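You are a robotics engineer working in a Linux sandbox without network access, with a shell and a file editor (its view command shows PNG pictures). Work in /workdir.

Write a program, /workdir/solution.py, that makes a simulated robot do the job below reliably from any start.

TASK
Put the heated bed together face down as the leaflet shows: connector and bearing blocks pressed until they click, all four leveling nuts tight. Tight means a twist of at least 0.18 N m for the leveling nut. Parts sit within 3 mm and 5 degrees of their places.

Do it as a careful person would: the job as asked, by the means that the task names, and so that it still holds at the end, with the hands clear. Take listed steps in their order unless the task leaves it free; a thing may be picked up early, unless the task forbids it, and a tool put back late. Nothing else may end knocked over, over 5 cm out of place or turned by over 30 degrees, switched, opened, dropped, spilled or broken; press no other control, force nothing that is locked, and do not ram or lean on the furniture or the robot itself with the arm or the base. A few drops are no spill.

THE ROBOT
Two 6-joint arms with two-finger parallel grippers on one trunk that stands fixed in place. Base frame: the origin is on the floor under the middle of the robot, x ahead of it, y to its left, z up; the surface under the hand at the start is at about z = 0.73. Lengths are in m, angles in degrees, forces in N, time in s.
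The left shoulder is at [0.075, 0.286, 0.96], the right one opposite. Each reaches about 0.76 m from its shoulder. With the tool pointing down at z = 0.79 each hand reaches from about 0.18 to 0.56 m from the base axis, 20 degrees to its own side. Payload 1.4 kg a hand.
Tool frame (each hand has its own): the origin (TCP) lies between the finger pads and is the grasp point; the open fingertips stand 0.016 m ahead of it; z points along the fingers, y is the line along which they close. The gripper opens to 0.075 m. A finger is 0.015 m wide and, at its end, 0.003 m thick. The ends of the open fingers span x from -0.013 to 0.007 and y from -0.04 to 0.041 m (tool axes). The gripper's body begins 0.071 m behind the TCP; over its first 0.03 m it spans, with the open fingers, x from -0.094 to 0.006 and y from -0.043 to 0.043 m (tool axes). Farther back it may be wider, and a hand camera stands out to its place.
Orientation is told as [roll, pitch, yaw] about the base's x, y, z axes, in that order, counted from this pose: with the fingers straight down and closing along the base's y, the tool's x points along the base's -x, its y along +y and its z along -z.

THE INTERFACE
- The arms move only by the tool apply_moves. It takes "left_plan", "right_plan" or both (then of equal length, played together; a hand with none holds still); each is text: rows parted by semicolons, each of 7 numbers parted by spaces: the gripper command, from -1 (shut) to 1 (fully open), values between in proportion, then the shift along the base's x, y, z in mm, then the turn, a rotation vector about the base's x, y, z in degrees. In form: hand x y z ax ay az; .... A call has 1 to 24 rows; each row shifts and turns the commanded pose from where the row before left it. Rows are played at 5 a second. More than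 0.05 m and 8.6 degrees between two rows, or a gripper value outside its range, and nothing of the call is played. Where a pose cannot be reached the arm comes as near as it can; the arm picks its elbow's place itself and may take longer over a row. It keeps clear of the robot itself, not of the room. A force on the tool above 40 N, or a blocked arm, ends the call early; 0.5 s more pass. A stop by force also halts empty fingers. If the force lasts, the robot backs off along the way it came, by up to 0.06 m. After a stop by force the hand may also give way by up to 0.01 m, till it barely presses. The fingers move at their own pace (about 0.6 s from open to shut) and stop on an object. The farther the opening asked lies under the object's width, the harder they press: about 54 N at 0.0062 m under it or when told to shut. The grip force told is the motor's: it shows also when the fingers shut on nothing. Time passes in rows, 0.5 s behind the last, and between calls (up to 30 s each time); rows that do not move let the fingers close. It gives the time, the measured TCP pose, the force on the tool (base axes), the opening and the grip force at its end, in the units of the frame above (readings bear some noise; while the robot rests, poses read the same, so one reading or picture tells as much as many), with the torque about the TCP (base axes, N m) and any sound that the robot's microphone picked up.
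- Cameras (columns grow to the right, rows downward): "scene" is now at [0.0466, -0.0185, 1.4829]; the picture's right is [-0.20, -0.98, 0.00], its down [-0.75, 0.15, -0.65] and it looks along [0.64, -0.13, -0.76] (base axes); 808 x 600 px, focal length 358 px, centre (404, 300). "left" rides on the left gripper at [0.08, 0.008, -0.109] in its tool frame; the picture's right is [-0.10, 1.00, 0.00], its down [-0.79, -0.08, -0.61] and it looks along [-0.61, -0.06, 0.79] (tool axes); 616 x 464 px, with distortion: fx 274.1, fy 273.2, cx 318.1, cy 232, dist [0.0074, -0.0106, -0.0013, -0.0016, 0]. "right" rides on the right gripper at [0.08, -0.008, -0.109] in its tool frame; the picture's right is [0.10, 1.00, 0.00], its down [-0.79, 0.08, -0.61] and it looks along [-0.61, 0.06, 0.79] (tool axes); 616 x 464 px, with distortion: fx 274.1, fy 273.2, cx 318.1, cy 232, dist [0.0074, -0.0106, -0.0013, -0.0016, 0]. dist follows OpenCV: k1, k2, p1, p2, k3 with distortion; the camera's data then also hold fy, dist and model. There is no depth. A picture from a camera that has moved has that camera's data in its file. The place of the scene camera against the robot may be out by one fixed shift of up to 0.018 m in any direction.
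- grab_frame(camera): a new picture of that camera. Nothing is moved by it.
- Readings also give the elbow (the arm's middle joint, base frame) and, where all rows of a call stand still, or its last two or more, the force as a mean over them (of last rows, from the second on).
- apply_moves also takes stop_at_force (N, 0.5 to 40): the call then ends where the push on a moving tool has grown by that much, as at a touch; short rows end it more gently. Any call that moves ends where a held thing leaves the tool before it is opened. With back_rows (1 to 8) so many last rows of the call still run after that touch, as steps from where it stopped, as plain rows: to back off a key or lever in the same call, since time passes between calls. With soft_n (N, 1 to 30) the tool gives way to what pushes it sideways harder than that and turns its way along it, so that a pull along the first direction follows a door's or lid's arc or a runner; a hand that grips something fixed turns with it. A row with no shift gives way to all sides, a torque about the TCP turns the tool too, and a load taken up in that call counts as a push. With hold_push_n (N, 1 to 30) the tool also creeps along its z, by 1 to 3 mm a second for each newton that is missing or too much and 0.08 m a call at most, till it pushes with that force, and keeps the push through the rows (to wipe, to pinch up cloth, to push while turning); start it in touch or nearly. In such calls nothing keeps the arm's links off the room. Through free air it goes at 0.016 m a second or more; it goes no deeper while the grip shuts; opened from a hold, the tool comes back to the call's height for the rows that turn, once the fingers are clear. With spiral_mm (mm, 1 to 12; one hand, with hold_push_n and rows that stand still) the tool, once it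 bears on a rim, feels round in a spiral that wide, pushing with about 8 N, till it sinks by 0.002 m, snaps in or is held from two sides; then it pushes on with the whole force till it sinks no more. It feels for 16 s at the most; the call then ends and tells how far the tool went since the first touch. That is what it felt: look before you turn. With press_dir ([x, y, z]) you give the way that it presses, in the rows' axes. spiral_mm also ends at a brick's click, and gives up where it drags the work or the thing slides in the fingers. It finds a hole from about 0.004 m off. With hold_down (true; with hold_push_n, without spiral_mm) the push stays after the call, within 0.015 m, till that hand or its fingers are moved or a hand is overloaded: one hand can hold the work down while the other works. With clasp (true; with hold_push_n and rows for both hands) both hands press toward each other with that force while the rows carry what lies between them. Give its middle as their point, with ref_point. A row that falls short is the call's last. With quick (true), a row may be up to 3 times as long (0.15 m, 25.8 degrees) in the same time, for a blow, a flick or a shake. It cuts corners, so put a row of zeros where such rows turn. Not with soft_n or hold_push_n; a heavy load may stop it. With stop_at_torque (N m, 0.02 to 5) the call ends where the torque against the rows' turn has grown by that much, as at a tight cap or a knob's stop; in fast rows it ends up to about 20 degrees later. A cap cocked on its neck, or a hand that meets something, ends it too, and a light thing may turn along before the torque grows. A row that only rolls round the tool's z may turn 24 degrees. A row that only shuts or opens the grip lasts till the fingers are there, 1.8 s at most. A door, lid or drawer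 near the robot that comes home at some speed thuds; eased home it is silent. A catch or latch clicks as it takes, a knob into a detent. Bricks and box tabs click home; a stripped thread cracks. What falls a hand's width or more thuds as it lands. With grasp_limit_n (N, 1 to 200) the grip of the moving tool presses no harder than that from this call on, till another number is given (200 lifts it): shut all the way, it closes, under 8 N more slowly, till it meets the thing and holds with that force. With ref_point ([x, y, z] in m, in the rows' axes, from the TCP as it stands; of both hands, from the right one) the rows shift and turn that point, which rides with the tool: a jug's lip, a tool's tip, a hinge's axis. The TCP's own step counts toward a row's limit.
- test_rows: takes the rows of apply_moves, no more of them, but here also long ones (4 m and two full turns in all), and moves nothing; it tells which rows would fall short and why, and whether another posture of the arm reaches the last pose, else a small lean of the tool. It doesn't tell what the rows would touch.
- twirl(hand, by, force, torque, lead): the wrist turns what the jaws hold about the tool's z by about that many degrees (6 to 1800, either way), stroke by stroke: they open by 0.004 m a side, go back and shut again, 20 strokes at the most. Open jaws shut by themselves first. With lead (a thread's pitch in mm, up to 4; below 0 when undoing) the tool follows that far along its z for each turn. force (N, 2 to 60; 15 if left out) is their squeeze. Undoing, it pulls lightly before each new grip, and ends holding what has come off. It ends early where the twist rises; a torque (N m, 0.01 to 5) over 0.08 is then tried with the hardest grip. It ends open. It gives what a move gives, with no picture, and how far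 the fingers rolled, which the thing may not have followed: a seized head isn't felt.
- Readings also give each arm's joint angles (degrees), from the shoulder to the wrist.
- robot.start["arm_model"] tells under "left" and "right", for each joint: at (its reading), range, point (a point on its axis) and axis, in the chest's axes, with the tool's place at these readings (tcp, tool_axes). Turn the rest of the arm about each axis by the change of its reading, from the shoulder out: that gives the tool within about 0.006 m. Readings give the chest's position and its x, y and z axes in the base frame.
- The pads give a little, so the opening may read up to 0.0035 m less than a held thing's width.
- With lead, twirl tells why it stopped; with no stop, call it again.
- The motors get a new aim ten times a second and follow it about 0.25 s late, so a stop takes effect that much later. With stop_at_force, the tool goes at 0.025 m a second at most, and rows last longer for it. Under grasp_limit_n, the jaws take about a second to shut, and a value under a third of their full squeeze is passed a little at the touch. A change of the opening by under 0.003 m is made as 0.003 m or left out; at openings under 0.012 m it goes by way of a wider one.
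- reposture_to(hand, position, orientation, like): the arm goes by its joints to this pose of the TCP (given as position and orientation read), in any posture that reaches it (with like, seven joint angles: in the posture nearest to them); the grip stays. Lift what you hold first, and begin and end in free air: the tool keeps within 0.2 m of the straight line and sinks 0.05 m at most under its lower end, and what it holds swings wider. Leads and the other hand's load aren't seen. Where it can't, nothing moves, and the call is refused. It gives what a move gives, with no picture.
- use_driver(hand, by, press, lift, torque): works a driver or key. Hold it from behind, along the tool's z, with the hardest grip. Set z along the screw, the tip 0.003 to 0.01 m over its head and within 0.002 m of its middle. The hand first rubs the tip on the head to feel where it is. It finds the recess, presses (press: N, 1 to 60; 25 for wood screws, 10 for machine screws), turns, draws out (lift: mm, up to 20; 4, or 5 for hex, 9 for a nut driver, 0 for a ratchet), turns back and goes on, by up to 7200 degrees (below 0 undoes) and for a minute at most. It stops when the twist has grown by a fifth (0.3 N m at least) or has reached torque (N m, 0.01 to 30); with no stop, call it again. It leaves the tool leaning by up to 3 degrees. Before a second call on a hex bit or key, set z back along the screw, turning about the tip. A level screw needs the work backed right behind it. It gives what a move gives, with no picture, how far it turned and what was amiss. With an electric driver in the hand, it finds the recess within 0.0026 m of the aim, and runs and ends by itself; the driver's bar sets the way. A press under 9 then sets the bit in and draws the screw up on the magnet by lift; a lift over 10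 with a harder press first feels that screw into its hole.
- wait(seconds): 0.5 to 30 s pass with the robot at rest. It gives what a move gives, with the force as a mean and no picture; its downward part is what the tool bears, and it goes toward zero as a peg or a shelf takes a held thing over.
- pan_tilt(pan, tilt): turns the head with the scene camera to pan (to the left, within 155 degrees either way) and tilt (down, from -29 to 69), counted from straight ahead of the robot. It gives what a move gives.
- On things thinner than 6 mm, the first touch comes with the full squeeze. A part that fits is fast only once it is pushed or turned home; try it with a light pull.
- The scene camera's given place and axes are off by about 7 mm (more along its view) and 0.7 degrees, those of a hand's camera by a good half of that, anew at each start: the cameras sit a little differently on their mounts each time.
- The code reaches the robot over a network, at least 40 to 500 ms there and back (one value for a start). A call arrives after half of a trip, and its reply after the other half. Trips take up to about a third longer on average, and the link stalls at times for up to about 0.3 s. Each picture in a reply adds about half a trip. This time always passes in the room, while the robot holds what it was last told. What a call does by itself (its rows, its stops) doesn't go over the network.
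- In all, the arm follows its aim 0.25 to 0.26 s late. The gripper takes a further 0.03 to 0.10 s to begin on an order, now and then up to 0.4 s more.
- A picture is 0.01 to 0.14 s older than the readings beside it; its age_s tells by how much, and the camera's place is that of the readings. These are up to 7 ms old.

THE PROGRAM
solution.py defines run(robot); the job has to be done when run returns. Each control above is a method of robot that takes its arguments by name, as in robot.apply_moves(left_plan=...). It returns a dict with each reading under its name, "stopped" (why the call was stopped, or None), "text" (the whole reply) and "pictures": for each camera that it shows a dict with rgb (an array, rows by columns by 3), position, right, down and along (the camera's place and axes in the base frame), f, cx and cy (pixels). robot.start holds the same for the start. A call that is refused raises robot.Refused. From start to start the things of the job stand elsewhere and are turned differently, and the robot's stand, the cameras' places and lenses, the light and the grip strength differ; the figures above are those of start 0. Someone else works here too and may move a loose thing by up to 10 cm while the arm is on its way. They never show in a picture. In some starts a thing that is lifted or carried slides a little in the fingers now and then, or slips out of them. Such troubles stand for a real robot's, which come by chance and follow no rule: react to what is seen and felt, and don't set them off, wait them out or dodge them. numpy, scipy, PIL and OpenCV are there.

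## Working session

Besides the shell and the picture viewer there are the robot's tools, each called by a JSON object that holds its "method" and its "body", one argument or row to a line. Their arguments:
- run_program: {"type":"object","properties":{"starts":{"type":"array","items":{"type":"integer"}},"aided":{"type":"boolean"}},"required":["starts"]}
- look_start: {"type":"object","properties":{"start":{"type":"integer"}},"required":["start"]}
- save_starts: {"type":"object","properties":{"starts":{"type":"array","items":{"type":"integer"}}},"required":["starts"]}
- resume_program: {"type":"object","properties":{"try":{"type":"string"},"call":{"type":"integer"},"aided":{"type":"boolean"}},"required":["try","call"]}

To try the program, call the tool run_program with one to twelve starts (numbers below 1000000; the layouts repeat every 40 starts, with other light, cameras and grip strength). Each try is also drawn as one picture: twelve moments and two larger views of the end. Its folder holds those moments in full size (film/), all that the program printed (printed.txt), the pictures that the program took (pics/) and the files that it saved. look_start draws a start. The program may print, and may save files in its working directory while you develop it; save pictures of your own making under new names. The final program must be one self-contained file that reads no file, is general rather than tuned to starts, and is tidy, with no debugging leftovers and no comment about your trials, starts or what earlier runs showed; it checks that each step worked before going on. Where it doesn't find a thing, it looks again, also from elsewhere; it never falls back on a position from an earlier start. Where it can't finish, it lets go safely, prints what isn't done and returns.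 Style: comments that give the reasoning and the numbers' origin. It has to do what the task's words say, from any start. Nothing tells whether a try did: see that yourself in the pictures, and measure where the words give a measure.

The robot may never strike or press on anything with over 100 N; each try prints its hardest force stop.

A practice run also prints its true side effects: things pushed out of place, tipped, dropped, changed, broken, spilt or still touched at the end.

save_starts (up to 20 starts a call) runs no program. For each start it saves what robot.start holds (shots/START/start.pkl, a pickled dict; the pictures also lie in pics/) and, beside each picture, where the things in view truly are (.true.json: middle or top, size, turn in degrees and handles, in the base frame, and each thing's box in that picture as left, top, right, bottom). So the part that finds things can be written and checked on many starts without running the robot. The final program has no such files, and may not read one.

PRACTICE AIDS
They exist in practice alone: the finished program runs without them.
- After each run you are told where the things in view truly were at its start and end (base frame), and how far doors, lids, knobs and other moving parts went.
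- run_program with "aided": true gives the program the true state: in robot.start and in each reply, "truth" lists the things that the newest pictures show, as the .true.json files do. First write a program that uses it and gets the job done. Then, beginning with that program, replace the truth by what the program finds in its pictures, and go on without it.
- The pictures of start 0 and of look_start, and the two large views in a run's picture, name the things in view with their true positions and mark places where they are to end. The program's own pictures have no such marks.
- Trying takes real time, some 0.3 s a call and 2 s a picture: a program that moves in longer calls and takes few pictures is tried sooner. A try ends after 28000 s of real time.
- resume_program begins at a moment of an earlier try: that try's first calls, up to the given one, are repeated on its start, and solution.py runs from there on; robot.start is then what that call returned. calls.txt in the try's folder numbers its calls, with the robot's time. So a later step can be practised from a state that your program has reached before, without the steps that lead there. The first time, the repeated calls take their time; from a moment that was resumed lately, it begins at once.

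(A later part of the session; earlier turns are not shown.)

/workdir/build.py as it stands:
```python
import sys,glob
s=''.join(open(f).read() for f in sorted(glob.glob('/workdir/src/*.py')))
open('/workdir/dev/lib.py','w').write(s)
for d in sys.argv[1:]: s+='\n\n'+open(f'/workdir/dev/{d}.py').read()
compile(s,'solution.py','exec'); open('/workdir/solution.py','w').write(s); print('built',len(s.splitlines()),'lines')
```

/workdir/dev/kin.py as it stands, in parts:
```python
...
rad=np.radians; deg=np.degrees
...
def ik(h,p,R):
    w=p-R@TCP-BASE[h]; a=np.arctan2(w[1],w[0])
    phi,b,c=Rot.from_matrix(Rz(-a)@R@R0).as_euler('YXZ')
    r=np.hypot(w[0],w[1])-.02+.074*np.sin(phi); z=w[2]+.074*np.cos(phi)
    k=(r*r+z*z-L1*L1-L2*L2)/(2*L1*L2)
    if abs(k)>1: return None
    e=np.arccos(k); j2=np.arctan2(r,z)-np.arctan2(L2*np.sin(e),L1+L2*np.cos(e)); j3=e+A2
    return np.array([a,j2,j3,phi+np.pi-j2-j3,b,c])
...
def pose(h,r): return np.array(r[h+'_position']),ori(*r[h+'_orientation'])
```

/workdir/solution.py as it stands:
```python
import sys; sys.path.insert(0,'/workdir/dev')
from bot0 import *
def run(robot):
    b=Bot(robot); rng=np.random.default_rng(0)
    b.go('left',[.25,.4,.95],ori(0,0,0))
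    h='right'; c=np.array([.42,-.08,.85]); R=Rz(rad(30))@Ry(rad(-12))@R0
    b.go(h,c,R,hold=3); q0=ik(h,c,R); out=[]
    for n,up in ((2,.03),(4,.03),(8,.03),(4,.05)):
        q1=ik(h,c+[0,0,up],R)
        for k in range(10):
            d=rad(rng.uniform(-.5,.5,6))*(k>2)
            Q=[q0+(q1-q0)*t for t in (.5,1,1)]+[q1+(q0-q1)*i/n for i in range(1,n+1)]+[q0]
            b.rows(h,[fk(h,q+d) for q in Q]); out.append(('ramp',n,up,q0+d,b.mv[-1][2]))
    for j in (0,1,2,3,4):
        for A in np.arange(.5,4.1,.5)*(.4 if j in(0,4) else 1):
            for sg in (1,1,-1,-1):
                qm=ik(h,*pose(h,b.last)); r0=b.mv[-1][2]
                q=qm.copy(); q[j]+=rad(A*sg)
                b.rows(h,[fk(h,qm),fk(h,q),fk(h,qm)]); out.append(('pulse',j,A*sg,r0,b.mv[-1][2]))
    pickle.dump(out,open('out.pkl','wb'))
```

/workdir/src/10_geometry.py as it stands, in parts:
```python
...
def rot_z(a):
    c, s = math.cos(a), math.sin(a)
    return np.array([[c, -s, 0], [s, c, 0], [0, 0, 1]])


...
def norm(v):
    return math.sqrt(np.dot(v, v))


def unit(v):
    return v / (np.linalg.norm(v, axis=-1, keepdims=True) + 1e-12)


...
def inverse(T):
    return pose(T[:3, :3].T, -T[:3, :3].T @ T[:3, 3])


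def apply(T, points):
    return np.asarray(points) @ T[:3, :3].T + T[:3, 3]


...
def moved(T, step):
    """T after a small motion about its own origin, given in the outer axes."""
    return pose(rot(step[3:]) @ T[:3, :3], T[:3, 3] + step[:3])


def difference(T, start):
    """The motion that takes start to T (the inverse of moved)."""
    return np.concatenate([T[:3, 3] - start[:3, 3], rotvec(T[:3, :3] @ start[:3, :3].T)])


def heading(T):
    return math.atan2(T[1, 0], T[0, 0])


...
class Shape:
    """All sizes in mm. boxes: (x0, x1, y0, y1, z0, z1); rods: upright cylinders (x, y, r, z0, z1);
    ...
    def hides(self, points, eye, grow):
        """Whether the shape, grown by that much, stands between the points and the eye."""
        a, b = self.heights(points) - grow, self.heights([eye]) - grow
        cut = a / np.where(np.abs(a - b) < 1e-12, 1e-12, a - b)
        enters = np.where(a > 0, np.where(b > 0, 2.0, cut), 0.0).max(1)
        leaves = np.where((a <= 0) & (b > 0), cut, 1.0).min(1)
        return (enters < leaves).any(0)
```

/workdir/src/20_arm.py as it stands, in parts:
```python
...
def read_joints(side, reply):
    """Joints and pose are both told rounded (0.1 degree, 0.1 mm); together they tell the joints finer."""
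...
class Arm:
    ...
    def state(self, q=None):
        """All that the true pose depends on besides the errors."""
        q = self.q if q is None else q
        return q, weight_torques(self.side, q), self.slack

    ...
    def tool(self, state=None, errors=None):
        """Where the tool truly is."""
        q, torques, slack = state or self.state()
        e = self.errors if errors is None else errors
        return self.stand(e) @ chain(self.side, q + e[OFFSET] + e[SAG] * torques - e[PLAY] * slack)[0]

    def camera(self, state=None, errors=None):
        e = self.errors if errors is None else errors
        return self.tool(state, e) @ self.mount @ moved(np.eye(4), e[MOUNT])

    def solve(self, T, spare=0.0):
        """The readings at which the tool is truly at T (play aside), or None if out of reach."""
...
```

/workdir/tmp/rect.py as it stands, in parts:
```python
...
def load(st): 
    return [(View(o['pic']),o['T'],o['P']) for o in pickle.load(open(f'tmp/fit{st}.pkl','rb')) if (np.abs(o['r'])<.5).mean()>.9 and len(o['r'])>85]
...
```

View /workdir/tmp/a.png

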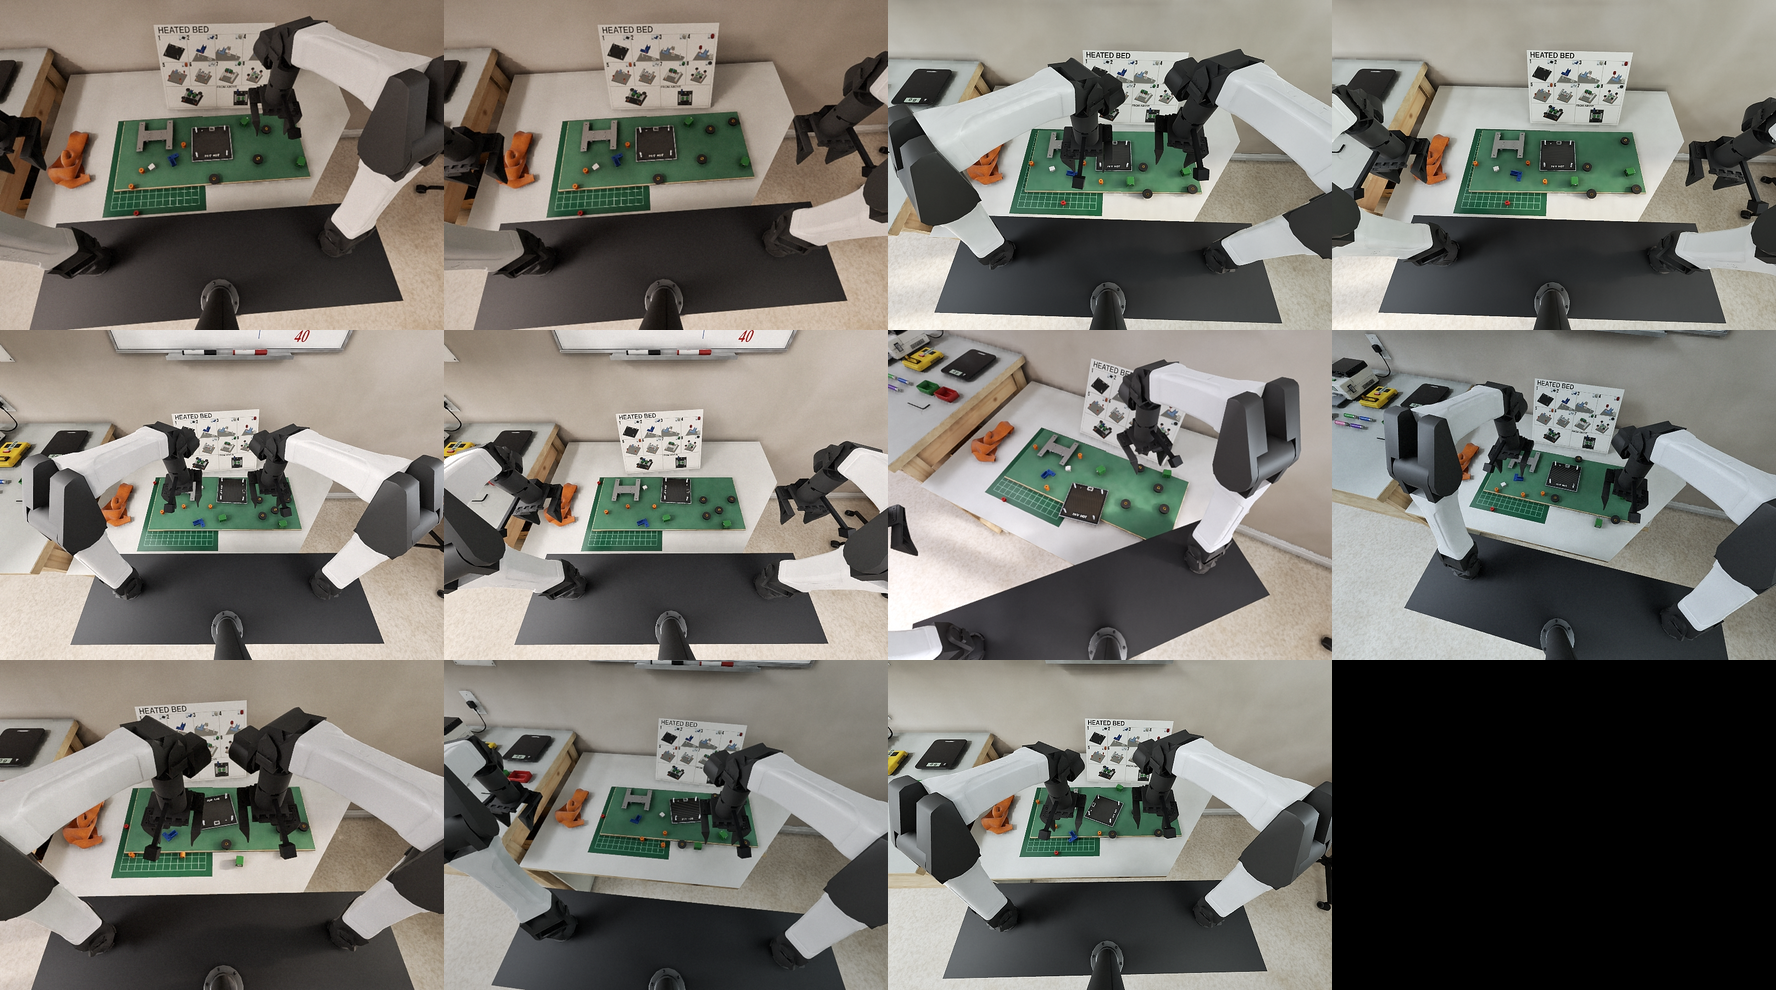

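```bash
cd /workdir; cat > src/15_parts.py <<'EOF'


# ---------------------------------------------------------------------------
# The things of the job, in mm, measured by fitting edges in close-up pictures.
# A part's origin is under its middle (the relief's: under its stud hole), as it
# stands in the assembly. The plate's origin is the middle of its upper face,
# with the socket towards +y.
# ---------------------------------------------------------------------------

# Heights are counted from the plate, which the cameras measure best; the table is "at about 0.73".
TABLE_Z, BOARD_Z, PLATE_Z = 0.730, 0.742, 0.748
STUDS = [(-55, 55), (55, 55), (55, -55), (-55, -55)]
STUD_TIP = 31 * MM
BOARD = Shape([(-350, 350, -150, 150, -12, 0)], step=20)
PLATE = Shape([(-75, 75, -75, 75, -6, 0), (-5.75, 15.75, 53, 67, 0, 7.3)],
              [(x, y, 2.7, 0, 31) for x, y in STUDS] + [(-32, 55, 2.5, 0, 7)], step=4)


def finger(opening, side):
    """The corners of one finger: 3 mm thick at its tip, 26 mm at its root on the camera's side."""
    return np.array([(x, side * (opening / MM / 2 + y), z) for x, z, thick in
                     ((6.5, 16, 3), (-7, 16, 3), (6.5, -58, 26), (-94, -58, 9)) for y in (0, thick)])
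EOF
cat > src/17_camera.py <<'EOF'


# ---------------------------------------------------------------------------
# Pictures.
# ---------------------------------------------------------------------------

def sample(image, pixels, smooth=cv2.INTER_LINEAR):
    """The image's values at an array of pixels of any shape."""
    flat = np.asarray(pixels, np.float32).reshape(-1, 2)
    padded = np.resize(flat, (len(flat) // 1024 + 1, 1024, 2)) if len(flat) > 1024 else flat[None]
    if not len(flat):
        return np.zeros(np.shape(pixels)[:-1] + image.shape[2:], image.dtype)
    values = cv2.remap(image, padded, None, smooth, borderMode=cv2.BORDER_REPLICATE)
    return values.reshape((-1,) + image.shape[2:])[:len(flat)].reshape(np.shape(pixels)[:-1] + image.shape[2:])


def blurred(image, sigma):
    return cv2.GaussianBlur(image, (0, 0), sigma)


def ramp(value, zero, one):
    return np.clip((value - zero) / (one - zero), 0, 1)


class View:
    """A picture, its lens, and the camera's pose (x right, y down, z along the view)."""

    def __init__(self, picture):
        self.rgb = np.asarray(picture["rgb"], np.float32)
        self.focal = np.array([picture["f"], picture.get("fy", picture["f"])])
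        self.centre = np.array([picture["cx"], picture["cy"]]) - 0.5  # pixel 0 is centred on 0.5 there
        self.distortion = picture.get("dist", (0, 0, 0, 0, 0))
        u, _, v = np.linalg.svd(np.array([picture["right"], picture["down"], picture["along"]]).T)
        self.pose = pose(u @ v, picture["position"])
        self.free = np.zeros(self.rgb.shape[:2], np.uint8)  # 1 where neither border nor finger is
        self.free[3:-3, 3:-3] = 1

    @property
    def eye(self):
        return self.pose[:3, 3]

    def lens(self, local):
        """Pixels of points given in the camera's axes. Points far off to the side stay outside the picture."""
        depth = np.maximum(local[..., 2], 1e-4)
        x, y = np.clip(local[..., 0] / depth, -1.7, 1.7), np.clip(local[..., 1] / depth, -1.7, 1.7)
        k1, k2, p1, p2, k3 = self.distortion
        rr = x * x + y * y
        k = 1 + rr * (k1 + rr * (k2 + rr * k3))
        return np.stack([x * k + 2 * p1 * x * y + p2 * (rr + 2 * x * x),
                         y * k + 2 * p2 * x * y + p1 * (rr + 2 * y * y)], -1) * self.focal + self.centre

    def project(self, points):
        return self.lens((np.asarray(points) - self.eye) @ self.pose[:3, :3])

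    def on_level(self, pixels, z):
        """Where the rays through these pixels meet the height z."""
        pixels = np.asarray(pixels, float)
        local = np.concatenate([(pixels - self.centre) / self.focal, np.ones(pixels.shape[:-1] + (1,))], -1)
        for _ in range(3):
            local[..., :2] += (pixels - self.lens(local)) / self.focal
        rays = local @ self.pose[:3, :3].T
        return self.eye + rays * (z - self.eye[2]) / np.minimum(rays[..., 2:], -1e-3)

    def shows(self, pixels):
        return sample(self.free, pixels, cv2.INTER_NEAREST) > 0

    def pixel_size(self, point):
        return norm(point - self.eye) / self.focal[0]

    def cover(self, points, margin):
        """Marks the outline of a convex solid, with a margin in pixels, as hiding what is behind it."""
        hull = cv2.convexHull(self.project(points).round().astype(np.int32))
        cv2.fillConvexPoly(self.free, hull, 0)
        cv2.polylines(self.free, [hull], True, 0, 2 * margin + 1)

    def greenness(self):
        """About 0.2 to 0.5 on the board, about 0 on all that is black, grey or white."""
        r, g, b = cv2.split(blurred(self.rgb, 0.8))
        return (g - np.maximum(r, b)) / (g + 10)
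EOF
cat > src/30_plate.py <<'EOF'


# ---------------------------------------------------------------------------
# The plate as a gauge. Its bright rim is a square of known size, so each picture
# of it tells where the camera is. A Kalman filter learns from that both where the
# plate lies and by how much each arm's readings are off.
# ---------------------------------------------------------------------------

RIM_HALF = 74 * MM  # to the middle of the bright line, which is 2 mm wide
RIM_OUT = np.repeat([rot_z(k * np.pi / 2)[:, 0] for k in range(4)], 48, axis=0)
RIM_ALONG = np.cross(UP, RIM_OUT)
RIM = RIM_OUT * RIM_HALF + RIM_ALONG * np.tile(np.linspace(-70, 70, 48), 4)[:, None] * MM
# What the arm's model leaves unexplained in a camera's pose.
POSE_NOISE = np.diag([(0.2 * MM) ** 2] * 3 + [rad(0.05) ** 2] * 3)


def plate_contrast(view, poses, sigma):
    """For poses of the plate in the camera's axes: how far it is colourless inside and board or table outside."""
    green, value = view.greenness(), view.rgb.max(2)
    board = ramp(green, 0.05, 0.15)
    level = np.median(value[green > 0.15]) if (green > 0.15).any() else 100.0
    ground = blurred(np.maximum(board, ramp(value / level, 1.0, 1.3)).astype(np.float32), sigma)
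    rim, out = RIM[2::4], RIM_OUT[2::4]
    points = np.vstack([rim - 5 * MM * out, rim + 7 * MM * out - 6 * MM * UP])
    pixels = view.lens(points @ poses[:, :3, :3].transpose(0, 2, 1) + poses[:, None, :3, 3])
    seen, level = view.shows(pixels), sample(ground, pixels)
    return ((level[:, len(rim):] - level[:, :len(rim)]) * (seen[:, len(rim):] & seen[:, :len(rim)])).mean(1)


def search_plate(view):
    """The plate's pose, but for quarter turns, from a picture of the whole table; and how clearly it shows."""
    def best(xs, ys, turns):
        poses = np.array([pose(rot_z(turn), (x, y, PLATE_Z)) for turn in turns for x in xs for y in ys])
        scores = plate_contrast(view, inverse(view.pose) @ poses, 1.5)
        return poses[scores.argmax()], scores.max()

    T, _ = best(np.arange(0.25, 0.78, 0.01), np.arange(-0.4, 0.4, 0.01), rad(np.arange(0, 90, 10)))
    near = np.arange(-5, 6) * 2 * MM
    return best(T[0, 3] + near, T[1, 3] + near, heading(T) + rad(np.arange(-8, 9, 2)))


def socket_side(view, T):
    """A score for each quarter turn of T: the white lettering lies opposite the white socket."""
    x, y = np.meshgrid(np.arange(-28, 28.1, 1.0), np.arange(50, 66, 1.0))
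    strip = np.stack([x, y, 0 * x], -1).reshape(-1, 3) * MM
    ends = np.abs(strip[:, 0]) > 18 * MM
    white, scores = view.rgb.min(2), []
    for k in range(4):
        turned = T @ pose(rot_z(k * np.pi / 2))
        socket = sample(white, view.project(apply(turned, strip + 6 * MM * UP)))
        letters = sample(white, view.project(apply(turned, -strip)))
        scores.append(socket[~ends].mean() - socket[ends].mean() + letters[ends].mean())
    return np.array(scores)


def rim_points(view, T, reach, hidden):
    """Looks for the bright line within reach (pixels) of where T puts it: model points, pixels, normals."""
    pixels = view.lens(apply(T, RIM))
    normals = unit(view.lens(apply(T, RIM + MM * RIM_ALONG)) - pixels) @ [[0, -1], [1, 0]]
    across = ((view.lens(apply(T, RIM + MM * RIM_OUT)) - pixels) * normals).sum(1)
    normals *= np.sign(across)[:, None]
    s = np.arange(-reach - 7, reach + 7.01, 0.25)
    profiles = sample(view.rgb[..., ::2].min(2), pixels[:, None] + normals[:, None] * s[:, None], cv2.INTER_CUBIC)
    slope = np.gradient(cv2.GaussianBlur(profiles, (9, 1), 1.5), axis=1)
    half = np.round(np.clip(np.abs(across), 0.9, 5) * 4).astype(int)[:, None]
    middles, rows = np.flatnonzero(np.abs(s) <= reach), np.arange(len(RIM))[:, None]
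    strength = np.minimum(slope[rows, middles - half], -1.5 * slope[rows, middles + half])
    middle, offset = middles[strength.argmax(1)][:, None], 0
    for sign in (1, -1):  # the line's middle lies halfway between its rising and its falling flank
        window = middle - sign * half + np.arange(-3, 4)
        peak = window[rows, (sign * slope[rows, window]).argmax(1)[:, None]]
        a, b, c = (sign * slope[rows, peak + np.arange(-1, 2)]).T
        offset += (s[peak[:, 0]] + 0.25 * np.clip(0.5 * (a - c) / np.minimum(a - 2 * b + c, -1e-6), -1, 1)) / 2
    visible = view.shows(pixels) & ~hidden
    found = visible & (strength.max(1) > 1)
    return RIM[found], (pixels + normals * offset[:, None])[found], normals[found], visible.sum()


def fit_pose(expected, doubt, step, groups, sigma, rounds=3):
    """Robust Gauss-Newton for the small motion of a thing from its expected pose, with covariance doubt.
    groups: (view, camera from outer axes, model points, pixels, normals). Gives motion, covariance, residuals."""
    prior = np.linalg.inv(doubt)
    for _ in range(rounds):
        T, rows, gaps = moved(expected, step), [], []
        for view, into, points, pixels, normals in groups:
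            arms = points @ T[:3, :3].T
            local = apply(into, arms + T[:3, 3])
            gaps.append(((view.lens(local) - pixels) * normals).sum(1))
            n = normals * view.focal / local[:, 2:]
            pull = np.c_[n, -(n * local[:, :2]).sum(1) / local[:, 2]] @ into[:3, :3]
            rows.append(np.hstack([pull, np.cross(arms, pull)]))
        J, gaps = np.vstack(rows), np.concatenate(gaps)
        # Neighbouring points err alike, so each counts for a quarter.
        weights = 0.25 / (sigma * (1 + (gaps / sigma) ** 2)) ** 2
        covariance = np.linalg.inv(J.T @ (J * weights[:, None]) + prior)
        step = step - covariance @ (J.T @ (weights * gaps) + prior @ step)
    return step, covariance, gaps


def fit_plate(view, expected, doubt, covers):
    """The plate's motion from its expected pose (camera's axes), its covariance, the share and the number of
    rim points that agree. covers: (shape, pose on the plate) of what may hide the rim."""
    step, spread = np.zeros(6), doubt
    if math.sqrt(np.trace(doubt[:3, :3])) * view.focal[0] / norm(expected[:3, 3]) > 3:
        # Too unsure to look for a thin line: first draw poses, and narrow down on those that fit the colours.
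        random = np.random.default_rng(0)
        for sigma in (8, 6, 4, 3, 2, 2):
            steps = step + random.normal(size=(600, 6)) @ np.linalg.cholesky(spread * 2).T
            scores = plate_contrast(view, np.array([moved(expected, s) for s in steps]), sigma)
            scores -= 0.002 * (steps @ np.linalg.inv(doubt) * steps).sum(1)
            elite = steps[np.argsort(-scores)[:25]]
            step, spread = elite.mean(0), np.cov(elite.T) + 0.02 * spread
    eye, hidden = inverse(moved(expected, step))[:3, 3], np.zeros(len(RIM), bool)
    for shape, T in covers:
        hidden |= shape.hides(apply(inverse(T), RIM), apply(inverse(T), eye), 1.5 * MM)
    for reach, sigma in ((10, 4), (6, 2), (3, 0.7), (2, 0.35)):
        *found, visible = rim_points(view, moved(expected, step), reach, hidden)
        step, covariance, gaps = fit_pose(expected, doubt, step, [(view, np.eye(4), *found)], sigma)
    agree = (np.abs(gaps) < 0.5).sum()
    return step, covariance, agree / max(visible, 1), agree


class Gauge:
    """The filter. Its state: the errors of the left arm, of the right arm, and the plate's x, y and turn."""

    def __init__(self, arms, plate):
        self.arms, self.plate = arms, plate
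        self.forget()

    def forget(self):
        self.covariance = np.diag(np.r_[ARM_DOUBT, ARM_DOUBT, 0, 0, 0] ** 2)
        self.loosen(12 * MM, rad(3))

    def loosen(self, shift, turn):
        """The plate may have been moved by about that much."""
        self.covariance[-3:, -3:] += np.diag([shift ** 2, shift ** 2, turn ** 2])

    def update(self, arm, view, covers=()):
        """Learns from a hand camera's picture and sets the picture's pose. Gives the number of rim points that
        were used: 0 if too little of the rim is in view, None if the rim is not where it should be."""
        def seen_from_camera(change):
            plate = moved(self.plate, np.array([change[-3], change[-2], 0, 0, 0, change[-1]]))
            return inverse(arm.camera(view.state, arm.errors + change[:30])) @ plate

        expected = seen_from_camera(np.zeros(33))
        first = 30 * SIDES.index(arm.side)
        C = np.zeros((6, 63))
        C[:, np.r_[first:first + 30, 60:63]] = np.transpose(
            [difference(seen_from_camera(change), expected) for change in np.eye(33) * 1e-6]) / 1e-6
        lever = np.eye(6)  # the camera's own small turns show as shifts of the plate
        lever[:3, 3:] = np.cross(expected[:3, 3] - (0, 0, 0.13), np.eye(3))
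        doubt = C @ self.covariance @ C.T + lever @ POSE_NOISE @ lever.T
        view.pose = self.plate @ inverse(expected)
        if view.shows(view.lens(apply(expected, RIM))).sum() < 30:
            return 0
        step, covariance, share, agree = fit_plate(view, expected, doubt, covers)
        if agree < 20 and share > 0.4:
            return 0
        if share < 0.5 or step @ np.linalg.solve(doubt, step) > 60:
            return None
        gain = self.covariance @ C.T @ np.linalg.inv(doubt)
        change = gain @ step
        self.covariance -= gain @ (doubt - covariance) @ gain.T
        self.covariance = (self.covariance + self.covariance.T) / 2
        for i, side in enumerate(SIDES):
            self.arms[side].errors += change[30 * i:30 * i + 30]
        self.plate = moved(self.plate, np.array([change[-3], change[-2], 0, 0, 0, change[-1]]))
        view.pose = self.plate @ inverse(moved(expected, step))
        return agree
EOF
python3 build.py; cat > tmp/t1.py <<'EOF'
import sys,pickle,time,json; sys.path.insert(0,'dev')
from lib import *
import kin
np.set_printoptions(precision=2,suppress=True,linewidth=200)
class Rb: pass
for st in (28,39,10):
    log,mv=pickle.load(open(f'runs/006_start{st}/log.pkl','rb'))
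    rb=Rb(); rb.start=pickle.load(open(f'shots/{st}/start.pkl','rb'))
    arms={s:Arm(rb,s) for s in SIDES}
    sc=[l for l in log if l[1]=='scene'][0]; v=View(sc[2]); t=time.time(); T,s=search_plate(v); k=socket_side(v,T)
    T=T@pose(rot_z(k.argmax()*np.pi/2)); print(st,T[:3,3]*1e3,deg(heading(T)),s,k,time.time()-t)
    if st==28:
        print(sc[3] if not isinstance(sc[3],(list,dict)) else (sc[3][:2] if isinstance(sc[3],list) else list(sc[3].items())[:2]))
        print('stand',v.on_level(np.array([[75,410],[657,368],[725,547]]),.893),v.on_level(np.array([[75,410],[657,368],[725,547]]),.90))
    g=Gauge(arms,T); VS=[]
    for tag,c,pic,_,r,cmd in log:
        if c=='scene': continue
        a=arms[c]; a.q=read_joints(c,r); a.slack=np.tanh((kin.ik(c,*cmd[c])-a.q)/rad(.15)); v=View(pic); v.state=a.state(); v.pose=a.camera(); v.arm=a
        for s in(1,-1): v.cover(apply(a.tool(),finger(.075,s)*MM),12)
        VS.append(v)
    for p in range(2):
        out=[]; t=time.time()
        for v in VS:
            c0=inverse(g.plate)@v.arm.camera(v.state); n=g.update(v.arm,v); d=apply(inverse(g.plate)@v.pose,[0,0,.13])-apply(c0,[0,0,.13]); out.append(f'{n}:{norm(d)*1e3:.1f}')
        print(' '.join(out),time.time()-t)
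        if p==0: g.forget()
    print(g.plate[:3,3]*1e3,deg(heading(g.plate)))
    for s in SIDES: e=arms[s].errors; print(deg(e[:18]),e[18:21]*1e3,deg(e[21:24]),e[24:27]*1e3,deg(e[27:]))
EOF
python3 tmp/t1.py
```

```text
built 661 lines
28 [466.   2. 748.] -90.00000000000001 0.7196192 [ 36.66  21.14  34.09 103.33] 0.6660406589508057
[{'name': 'heated bed plate', 'centre': [0.455, 0.0, 0.76], 'size': [0.15, 0.15, 0.037], 'yaw': -90.0, 'tilt': 0, 'foot_top_z': [0.742, 0.779]}, {'name': 'strain relief', 'centre': [0.394, 0.14, 0.748], 'size': [0.041, 0.046, 0.013], 'yaw': 113.0, 'tilt': 0, 'foot_top_z': [0.742, 0.755]}]
stand [[ 0.16  0.45  0.89]
 [ 0.16 -0.39  0.89]
 [-0.07 -0.4   0.89]] [[ 0.16  0.45  0.9 ]
 [ 0.15 -0.39  0.9 ]
 [-0.07 -0.39  0.9 ]]
159:14.6 157:0.5 159:0.3 161:0.3 158:0.1 157:0.1 157:0.1 185:3.4 124:4.3 135:0.5 107:1.0 112:0.4 159:0.8 163:0.5 131:0.1 116:0.3 148:0.3 91:0.3 171:0.1 104:0.6 115:0.3 124:0.2 160:0.3 70:0.4 159:0.2 173:0.1 174:0.1 142:0.2 124:0.4 160:0.4 131:0.4 135:0.3 109:0.1 143:0.4 181:0.1 136:0.2 169:0.2 137:9.5 134:0.3 138:0.2 138:0.1 137:0.1 139:0.1 138:0.1 108:7.3 130:2.3 167:2.0 123:1.6 167:0.6 117:0.6 117:0.9 154:0.5 172:0.3 122:0.3 None:0.0 92:0.3 182:0.5 177:0.5 107:0.2 132:0.5 166:0.6 128:0.1 109:0.3 None:0.0 146:0.2 120:0.2 118:0.3 106:0.5 169:0.5 171:0.1 131:0.2 108:0.3 121:0.2 101:0.1 3.6112253665924072
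158:1.3 157:0.4 158:0.2 162:0.2 157:0.1 157:0.1 155:0.1 184:0.9 123:0.2 136:0.3 106:0.8 112:0.5 159:0.9 163:0.5 132:0.2 116:0.3 148:0.2 92:0.4 171:0.2 104:0.6 116:0.3 124:0.2 160:0.3 83:0.4 159:0.2 174:0.1 173:0.1 142:0.2 124:0.4 160:0.4 131:0.4 137:0.3 109:0.1 143:0.4 181:0.1 136:0.2 169:0.2 138:2.3 135:0.3 138:0.3 138:0.2 137:0.0 138:0.0 137:0.0 108:3.3 131:0.9 168:0.6 123:0.9 167:0.6 117:0.5 117:0.9 154:0.4 172:0.2 123:0.3 96:0.9 92:0.1 184:0.5 176:0.4 109:0.2 132:0.2 166:0.5 128:0.2 125:0.3 None:0.0 146:0.2 120:0.2 118:0.3 107:0.4 170:0.4 171:0.1 131:0.2 108:0.3 121:0.2 101:0.1 4.052594423294067
[459.04  -3.38 748.  ] -90.41040955702593
[ 0.35 -0.03 -0.16 -1.13 -2.46  0.72  0.    0.05  0.03  0.21  1.02 -0.    0.17  0.05  0.01  0.02  0.08  0.03] [ 0.44  1.63 -1.78] [ 0.33 -0.87  0.  ] [ 4.45  0.95 -1.25] [0.39 0.65 0.27]
[-0.24 -0.33  0.67 -1.01 -0.34 -1.04  0.    0.07  0.03  0.14  0.62  0.    0.19  0.08  0.02  0.02  0.07  0.04] [ 0.77 -0.7  -2.4 ] [ 0.02 -0.99 -0.  ] [-6.67 -0.39 -2.62] [ 0.12 -0.31  0.02]
39 [442.  -4. 748.] -90.00000000000001 0.7056439 [ 46.98  37.02  42.29 106.66] 0.6398844718933105
147:11.6 150:0.5 150:0.8 150:0.3 148:0.2 148:0.1 151:0.1 190:11.8 130:3.6 131:0.8 116:2.1 116:0.5 161:0.5 161:1.2 123:0.2 103:0.4 171:0.4 85:0.5 89:0.2 108:0.2 132:0.2 153:0.2 140:0.2 175:0.2 173:0.6 139:0.4 130:0.2 165:0.3 None:0.0 121:0.3 114:0.3 156:0.3 181:0.1 135:0.2 173:0.1 92:0.1 129:0.3 123:7.1 123:1.9 120:0.5 120:0.8 119:0.4 119:0.4 121:0.3 171:11.1 131:2.4 168:1.5 123:1.4 116:1.9 138:1.4 172:0.9 122:0.5 109:0.7 87:0.6 170:0.5 168:0.6 69:0.7 126:0.1 133:0.5 123:0.1 None:0.0 100:0.3 135:0.4 123:0.3 105:0.2 99:0.2 166:0.7 175:0.2 123:0.1 105:0.2 110:0.3 None:0.0 100:0.7 178:0.2 4.2138831615448
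147:1.4 149:0.5 151:0.8 151:0.3 148:0.2 148:0.1 151:0.1 187:1.1 130:0.5 131:0.3 114:1.4 116:0.6 161:0.6 161:0.7 123:0.2 103:0.4 171:0.3 85:0.5 89:0.2 108:0.3 132:0.2 153:0.2 140:0.2 175:0.1 173:0.5 139:0.4 130:0.2 165:0.3 None:0.0 121:0.3 114:0.3 156:0.2 180:0.1 135:0.2 173:0.1 92:0.1 128:0.3 123:5.6 122:1.3 118:0.6 121:0.4 120:0.3 119:0.2 121:0.3 171:7.6 130:0.9 169:1.2 123:0.5 116:1.9 138:0.8 172:0.9 122:0.4 108:0.7 88:0.4 171:0.5 164:0.6 69:0.7 126:0.2 133:0.5 121:0.2 None:0.0 100:0.3 135:0.4 123:0.3 105:0.2 99:0.2 167:0.7 175:0.2 123:0.1 105:0.2 110:0.3 None:0.0 100:0.7 178:0.1 4.088494777679443
[458.76  -4.49 748.  ] -88.81641695651325
[ 0.03  0.54  0.65 -0.13  0.57  2.69  0.    0.04  0.02  0.26  0.84  0.    0.19  0.08  0.03  0.04  0.13  0.09] [ 3.05  4.03 -2.57] [ 0.   -1.59 -0.  ] [ 1.27  3.49 -2.01] [0.27 0.42 0.18]
[-0.22  0.09  0.2  -2.41  2.72 -4.    0.    0.05  0.04  0.15  0.74  0.    0.16  0.03 -0.    0.02  0.06  0.07] [-5.96 -3.94 -1.99] [-0.54 -1.27  0.  ] [-0.57 -0.72  3.45] [ 0.47 -0.48 -0.21]
10 [506. -54. 748.] 176.0 0.6101329 [ 55.15  29.35 100.    59.54] 0.5900938510894775
122:24.7 123:8.5 122:1.3 122:1.2 120:2.2 119:0.8 120:1.4 181:15.3 140:7.0 91:1.5 84:0.5 114:2.7 160:2.3 151:0.4 125:0.7 176:0.6 71:0.9 156:0.2 150:0.3 124:0.5 None:0.0 172:0.6 153:0.2 183:0.2 135:0.2 166:0.4 119:0.5 164:0.6 152:0.3 None:0.0 94:0.2 104:0.2 148:0.5 143:0.2 168:0.2 137:0.6 127:0.2 107:15.3 106:1.4 107:0.6 105:0.4 107:0.1 106:0.3 109:0.2 132:15.0 110:1.6 162:2.0 178:1.0 None:0.0 73:0.8 123:0.8 None:0.0 149:1.0 110:0.3 153:0.6 117:0.7 127:0.6 115:0.7 83:0.3 137:0.3 94:0.1 142:0.2 88:0.3 166:0.6 168:0.1 158:0.4 119:0.5 111:0.3 72:0.3 159:0.7 123:0.4 165:0.5 149:0.6 117:0.5 4.781918287277222
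120:1.3 121:3.8 121:0.5 122:0.1 117:0.1 118:0.5 120:0.3 182:6.3 140:0.8 91:1.8 118:1.5 114:1.5 157:1.4 151:0.6 127:0.9 176:0.3 72:1.1 156:0.4 149:0.5 124:0.3 None:0.0 172:0.5 153:0.4 183:0.1 134:0.1 166:0.5 119:0.4 164:0.4 152:0.4 None:0.0 94:0.3 104:0.1 149:0.4 143:0.2 168:0.2 137:0.6 127:0.2 107:6.8 106:2.1 108:0.7 106:0.4 106:0.2 109:0.1 110:0.1 132:10.9 110:1.2 161:2.7 178:0.9 None:0.0 72:0.7 123:0.6 99:1.5 151:0.5 110:0.3 152:0.4 118:0.6 152:0.7 116:0.5 126:0.7 136:0.2 161:0.7 142:0.3 132:0.3 166:0.6 168:0.2 158:0.3 122:0.4 111:0.3 128:0.7 160:0.7 123:0.3 164:0.4 144:0.6 153:0.6 4.6520044803619385
[493.76 -45.54 748.  ] 176.17178270756492
[ 0.96 -0.48 -0.18  2.76 -4.06  2.4   0.    0.05  0.02  0.25  0.67  0.    0.18  0.08 -0.01  0.03  0.09 -0.  ] [ 5.75 -0.04 -5.06] [ 0.28 -0.38  0.  ] [ -1.43  -0.6  -13.23] [0.12 0.14 0.68]
[ 0.12 -0.01  0.72  0.25 -1.75  1.44  0.    0.03 -0.02  0.33  0.42 -0.    0.18  0.12  0.04  0.01  0.11  0.02] [-3.62 -1.43 -0.05] [-0.12 -0.5   0.  ] [-1.06  1.96  0.47] [0.18 0.05 0.41]
```

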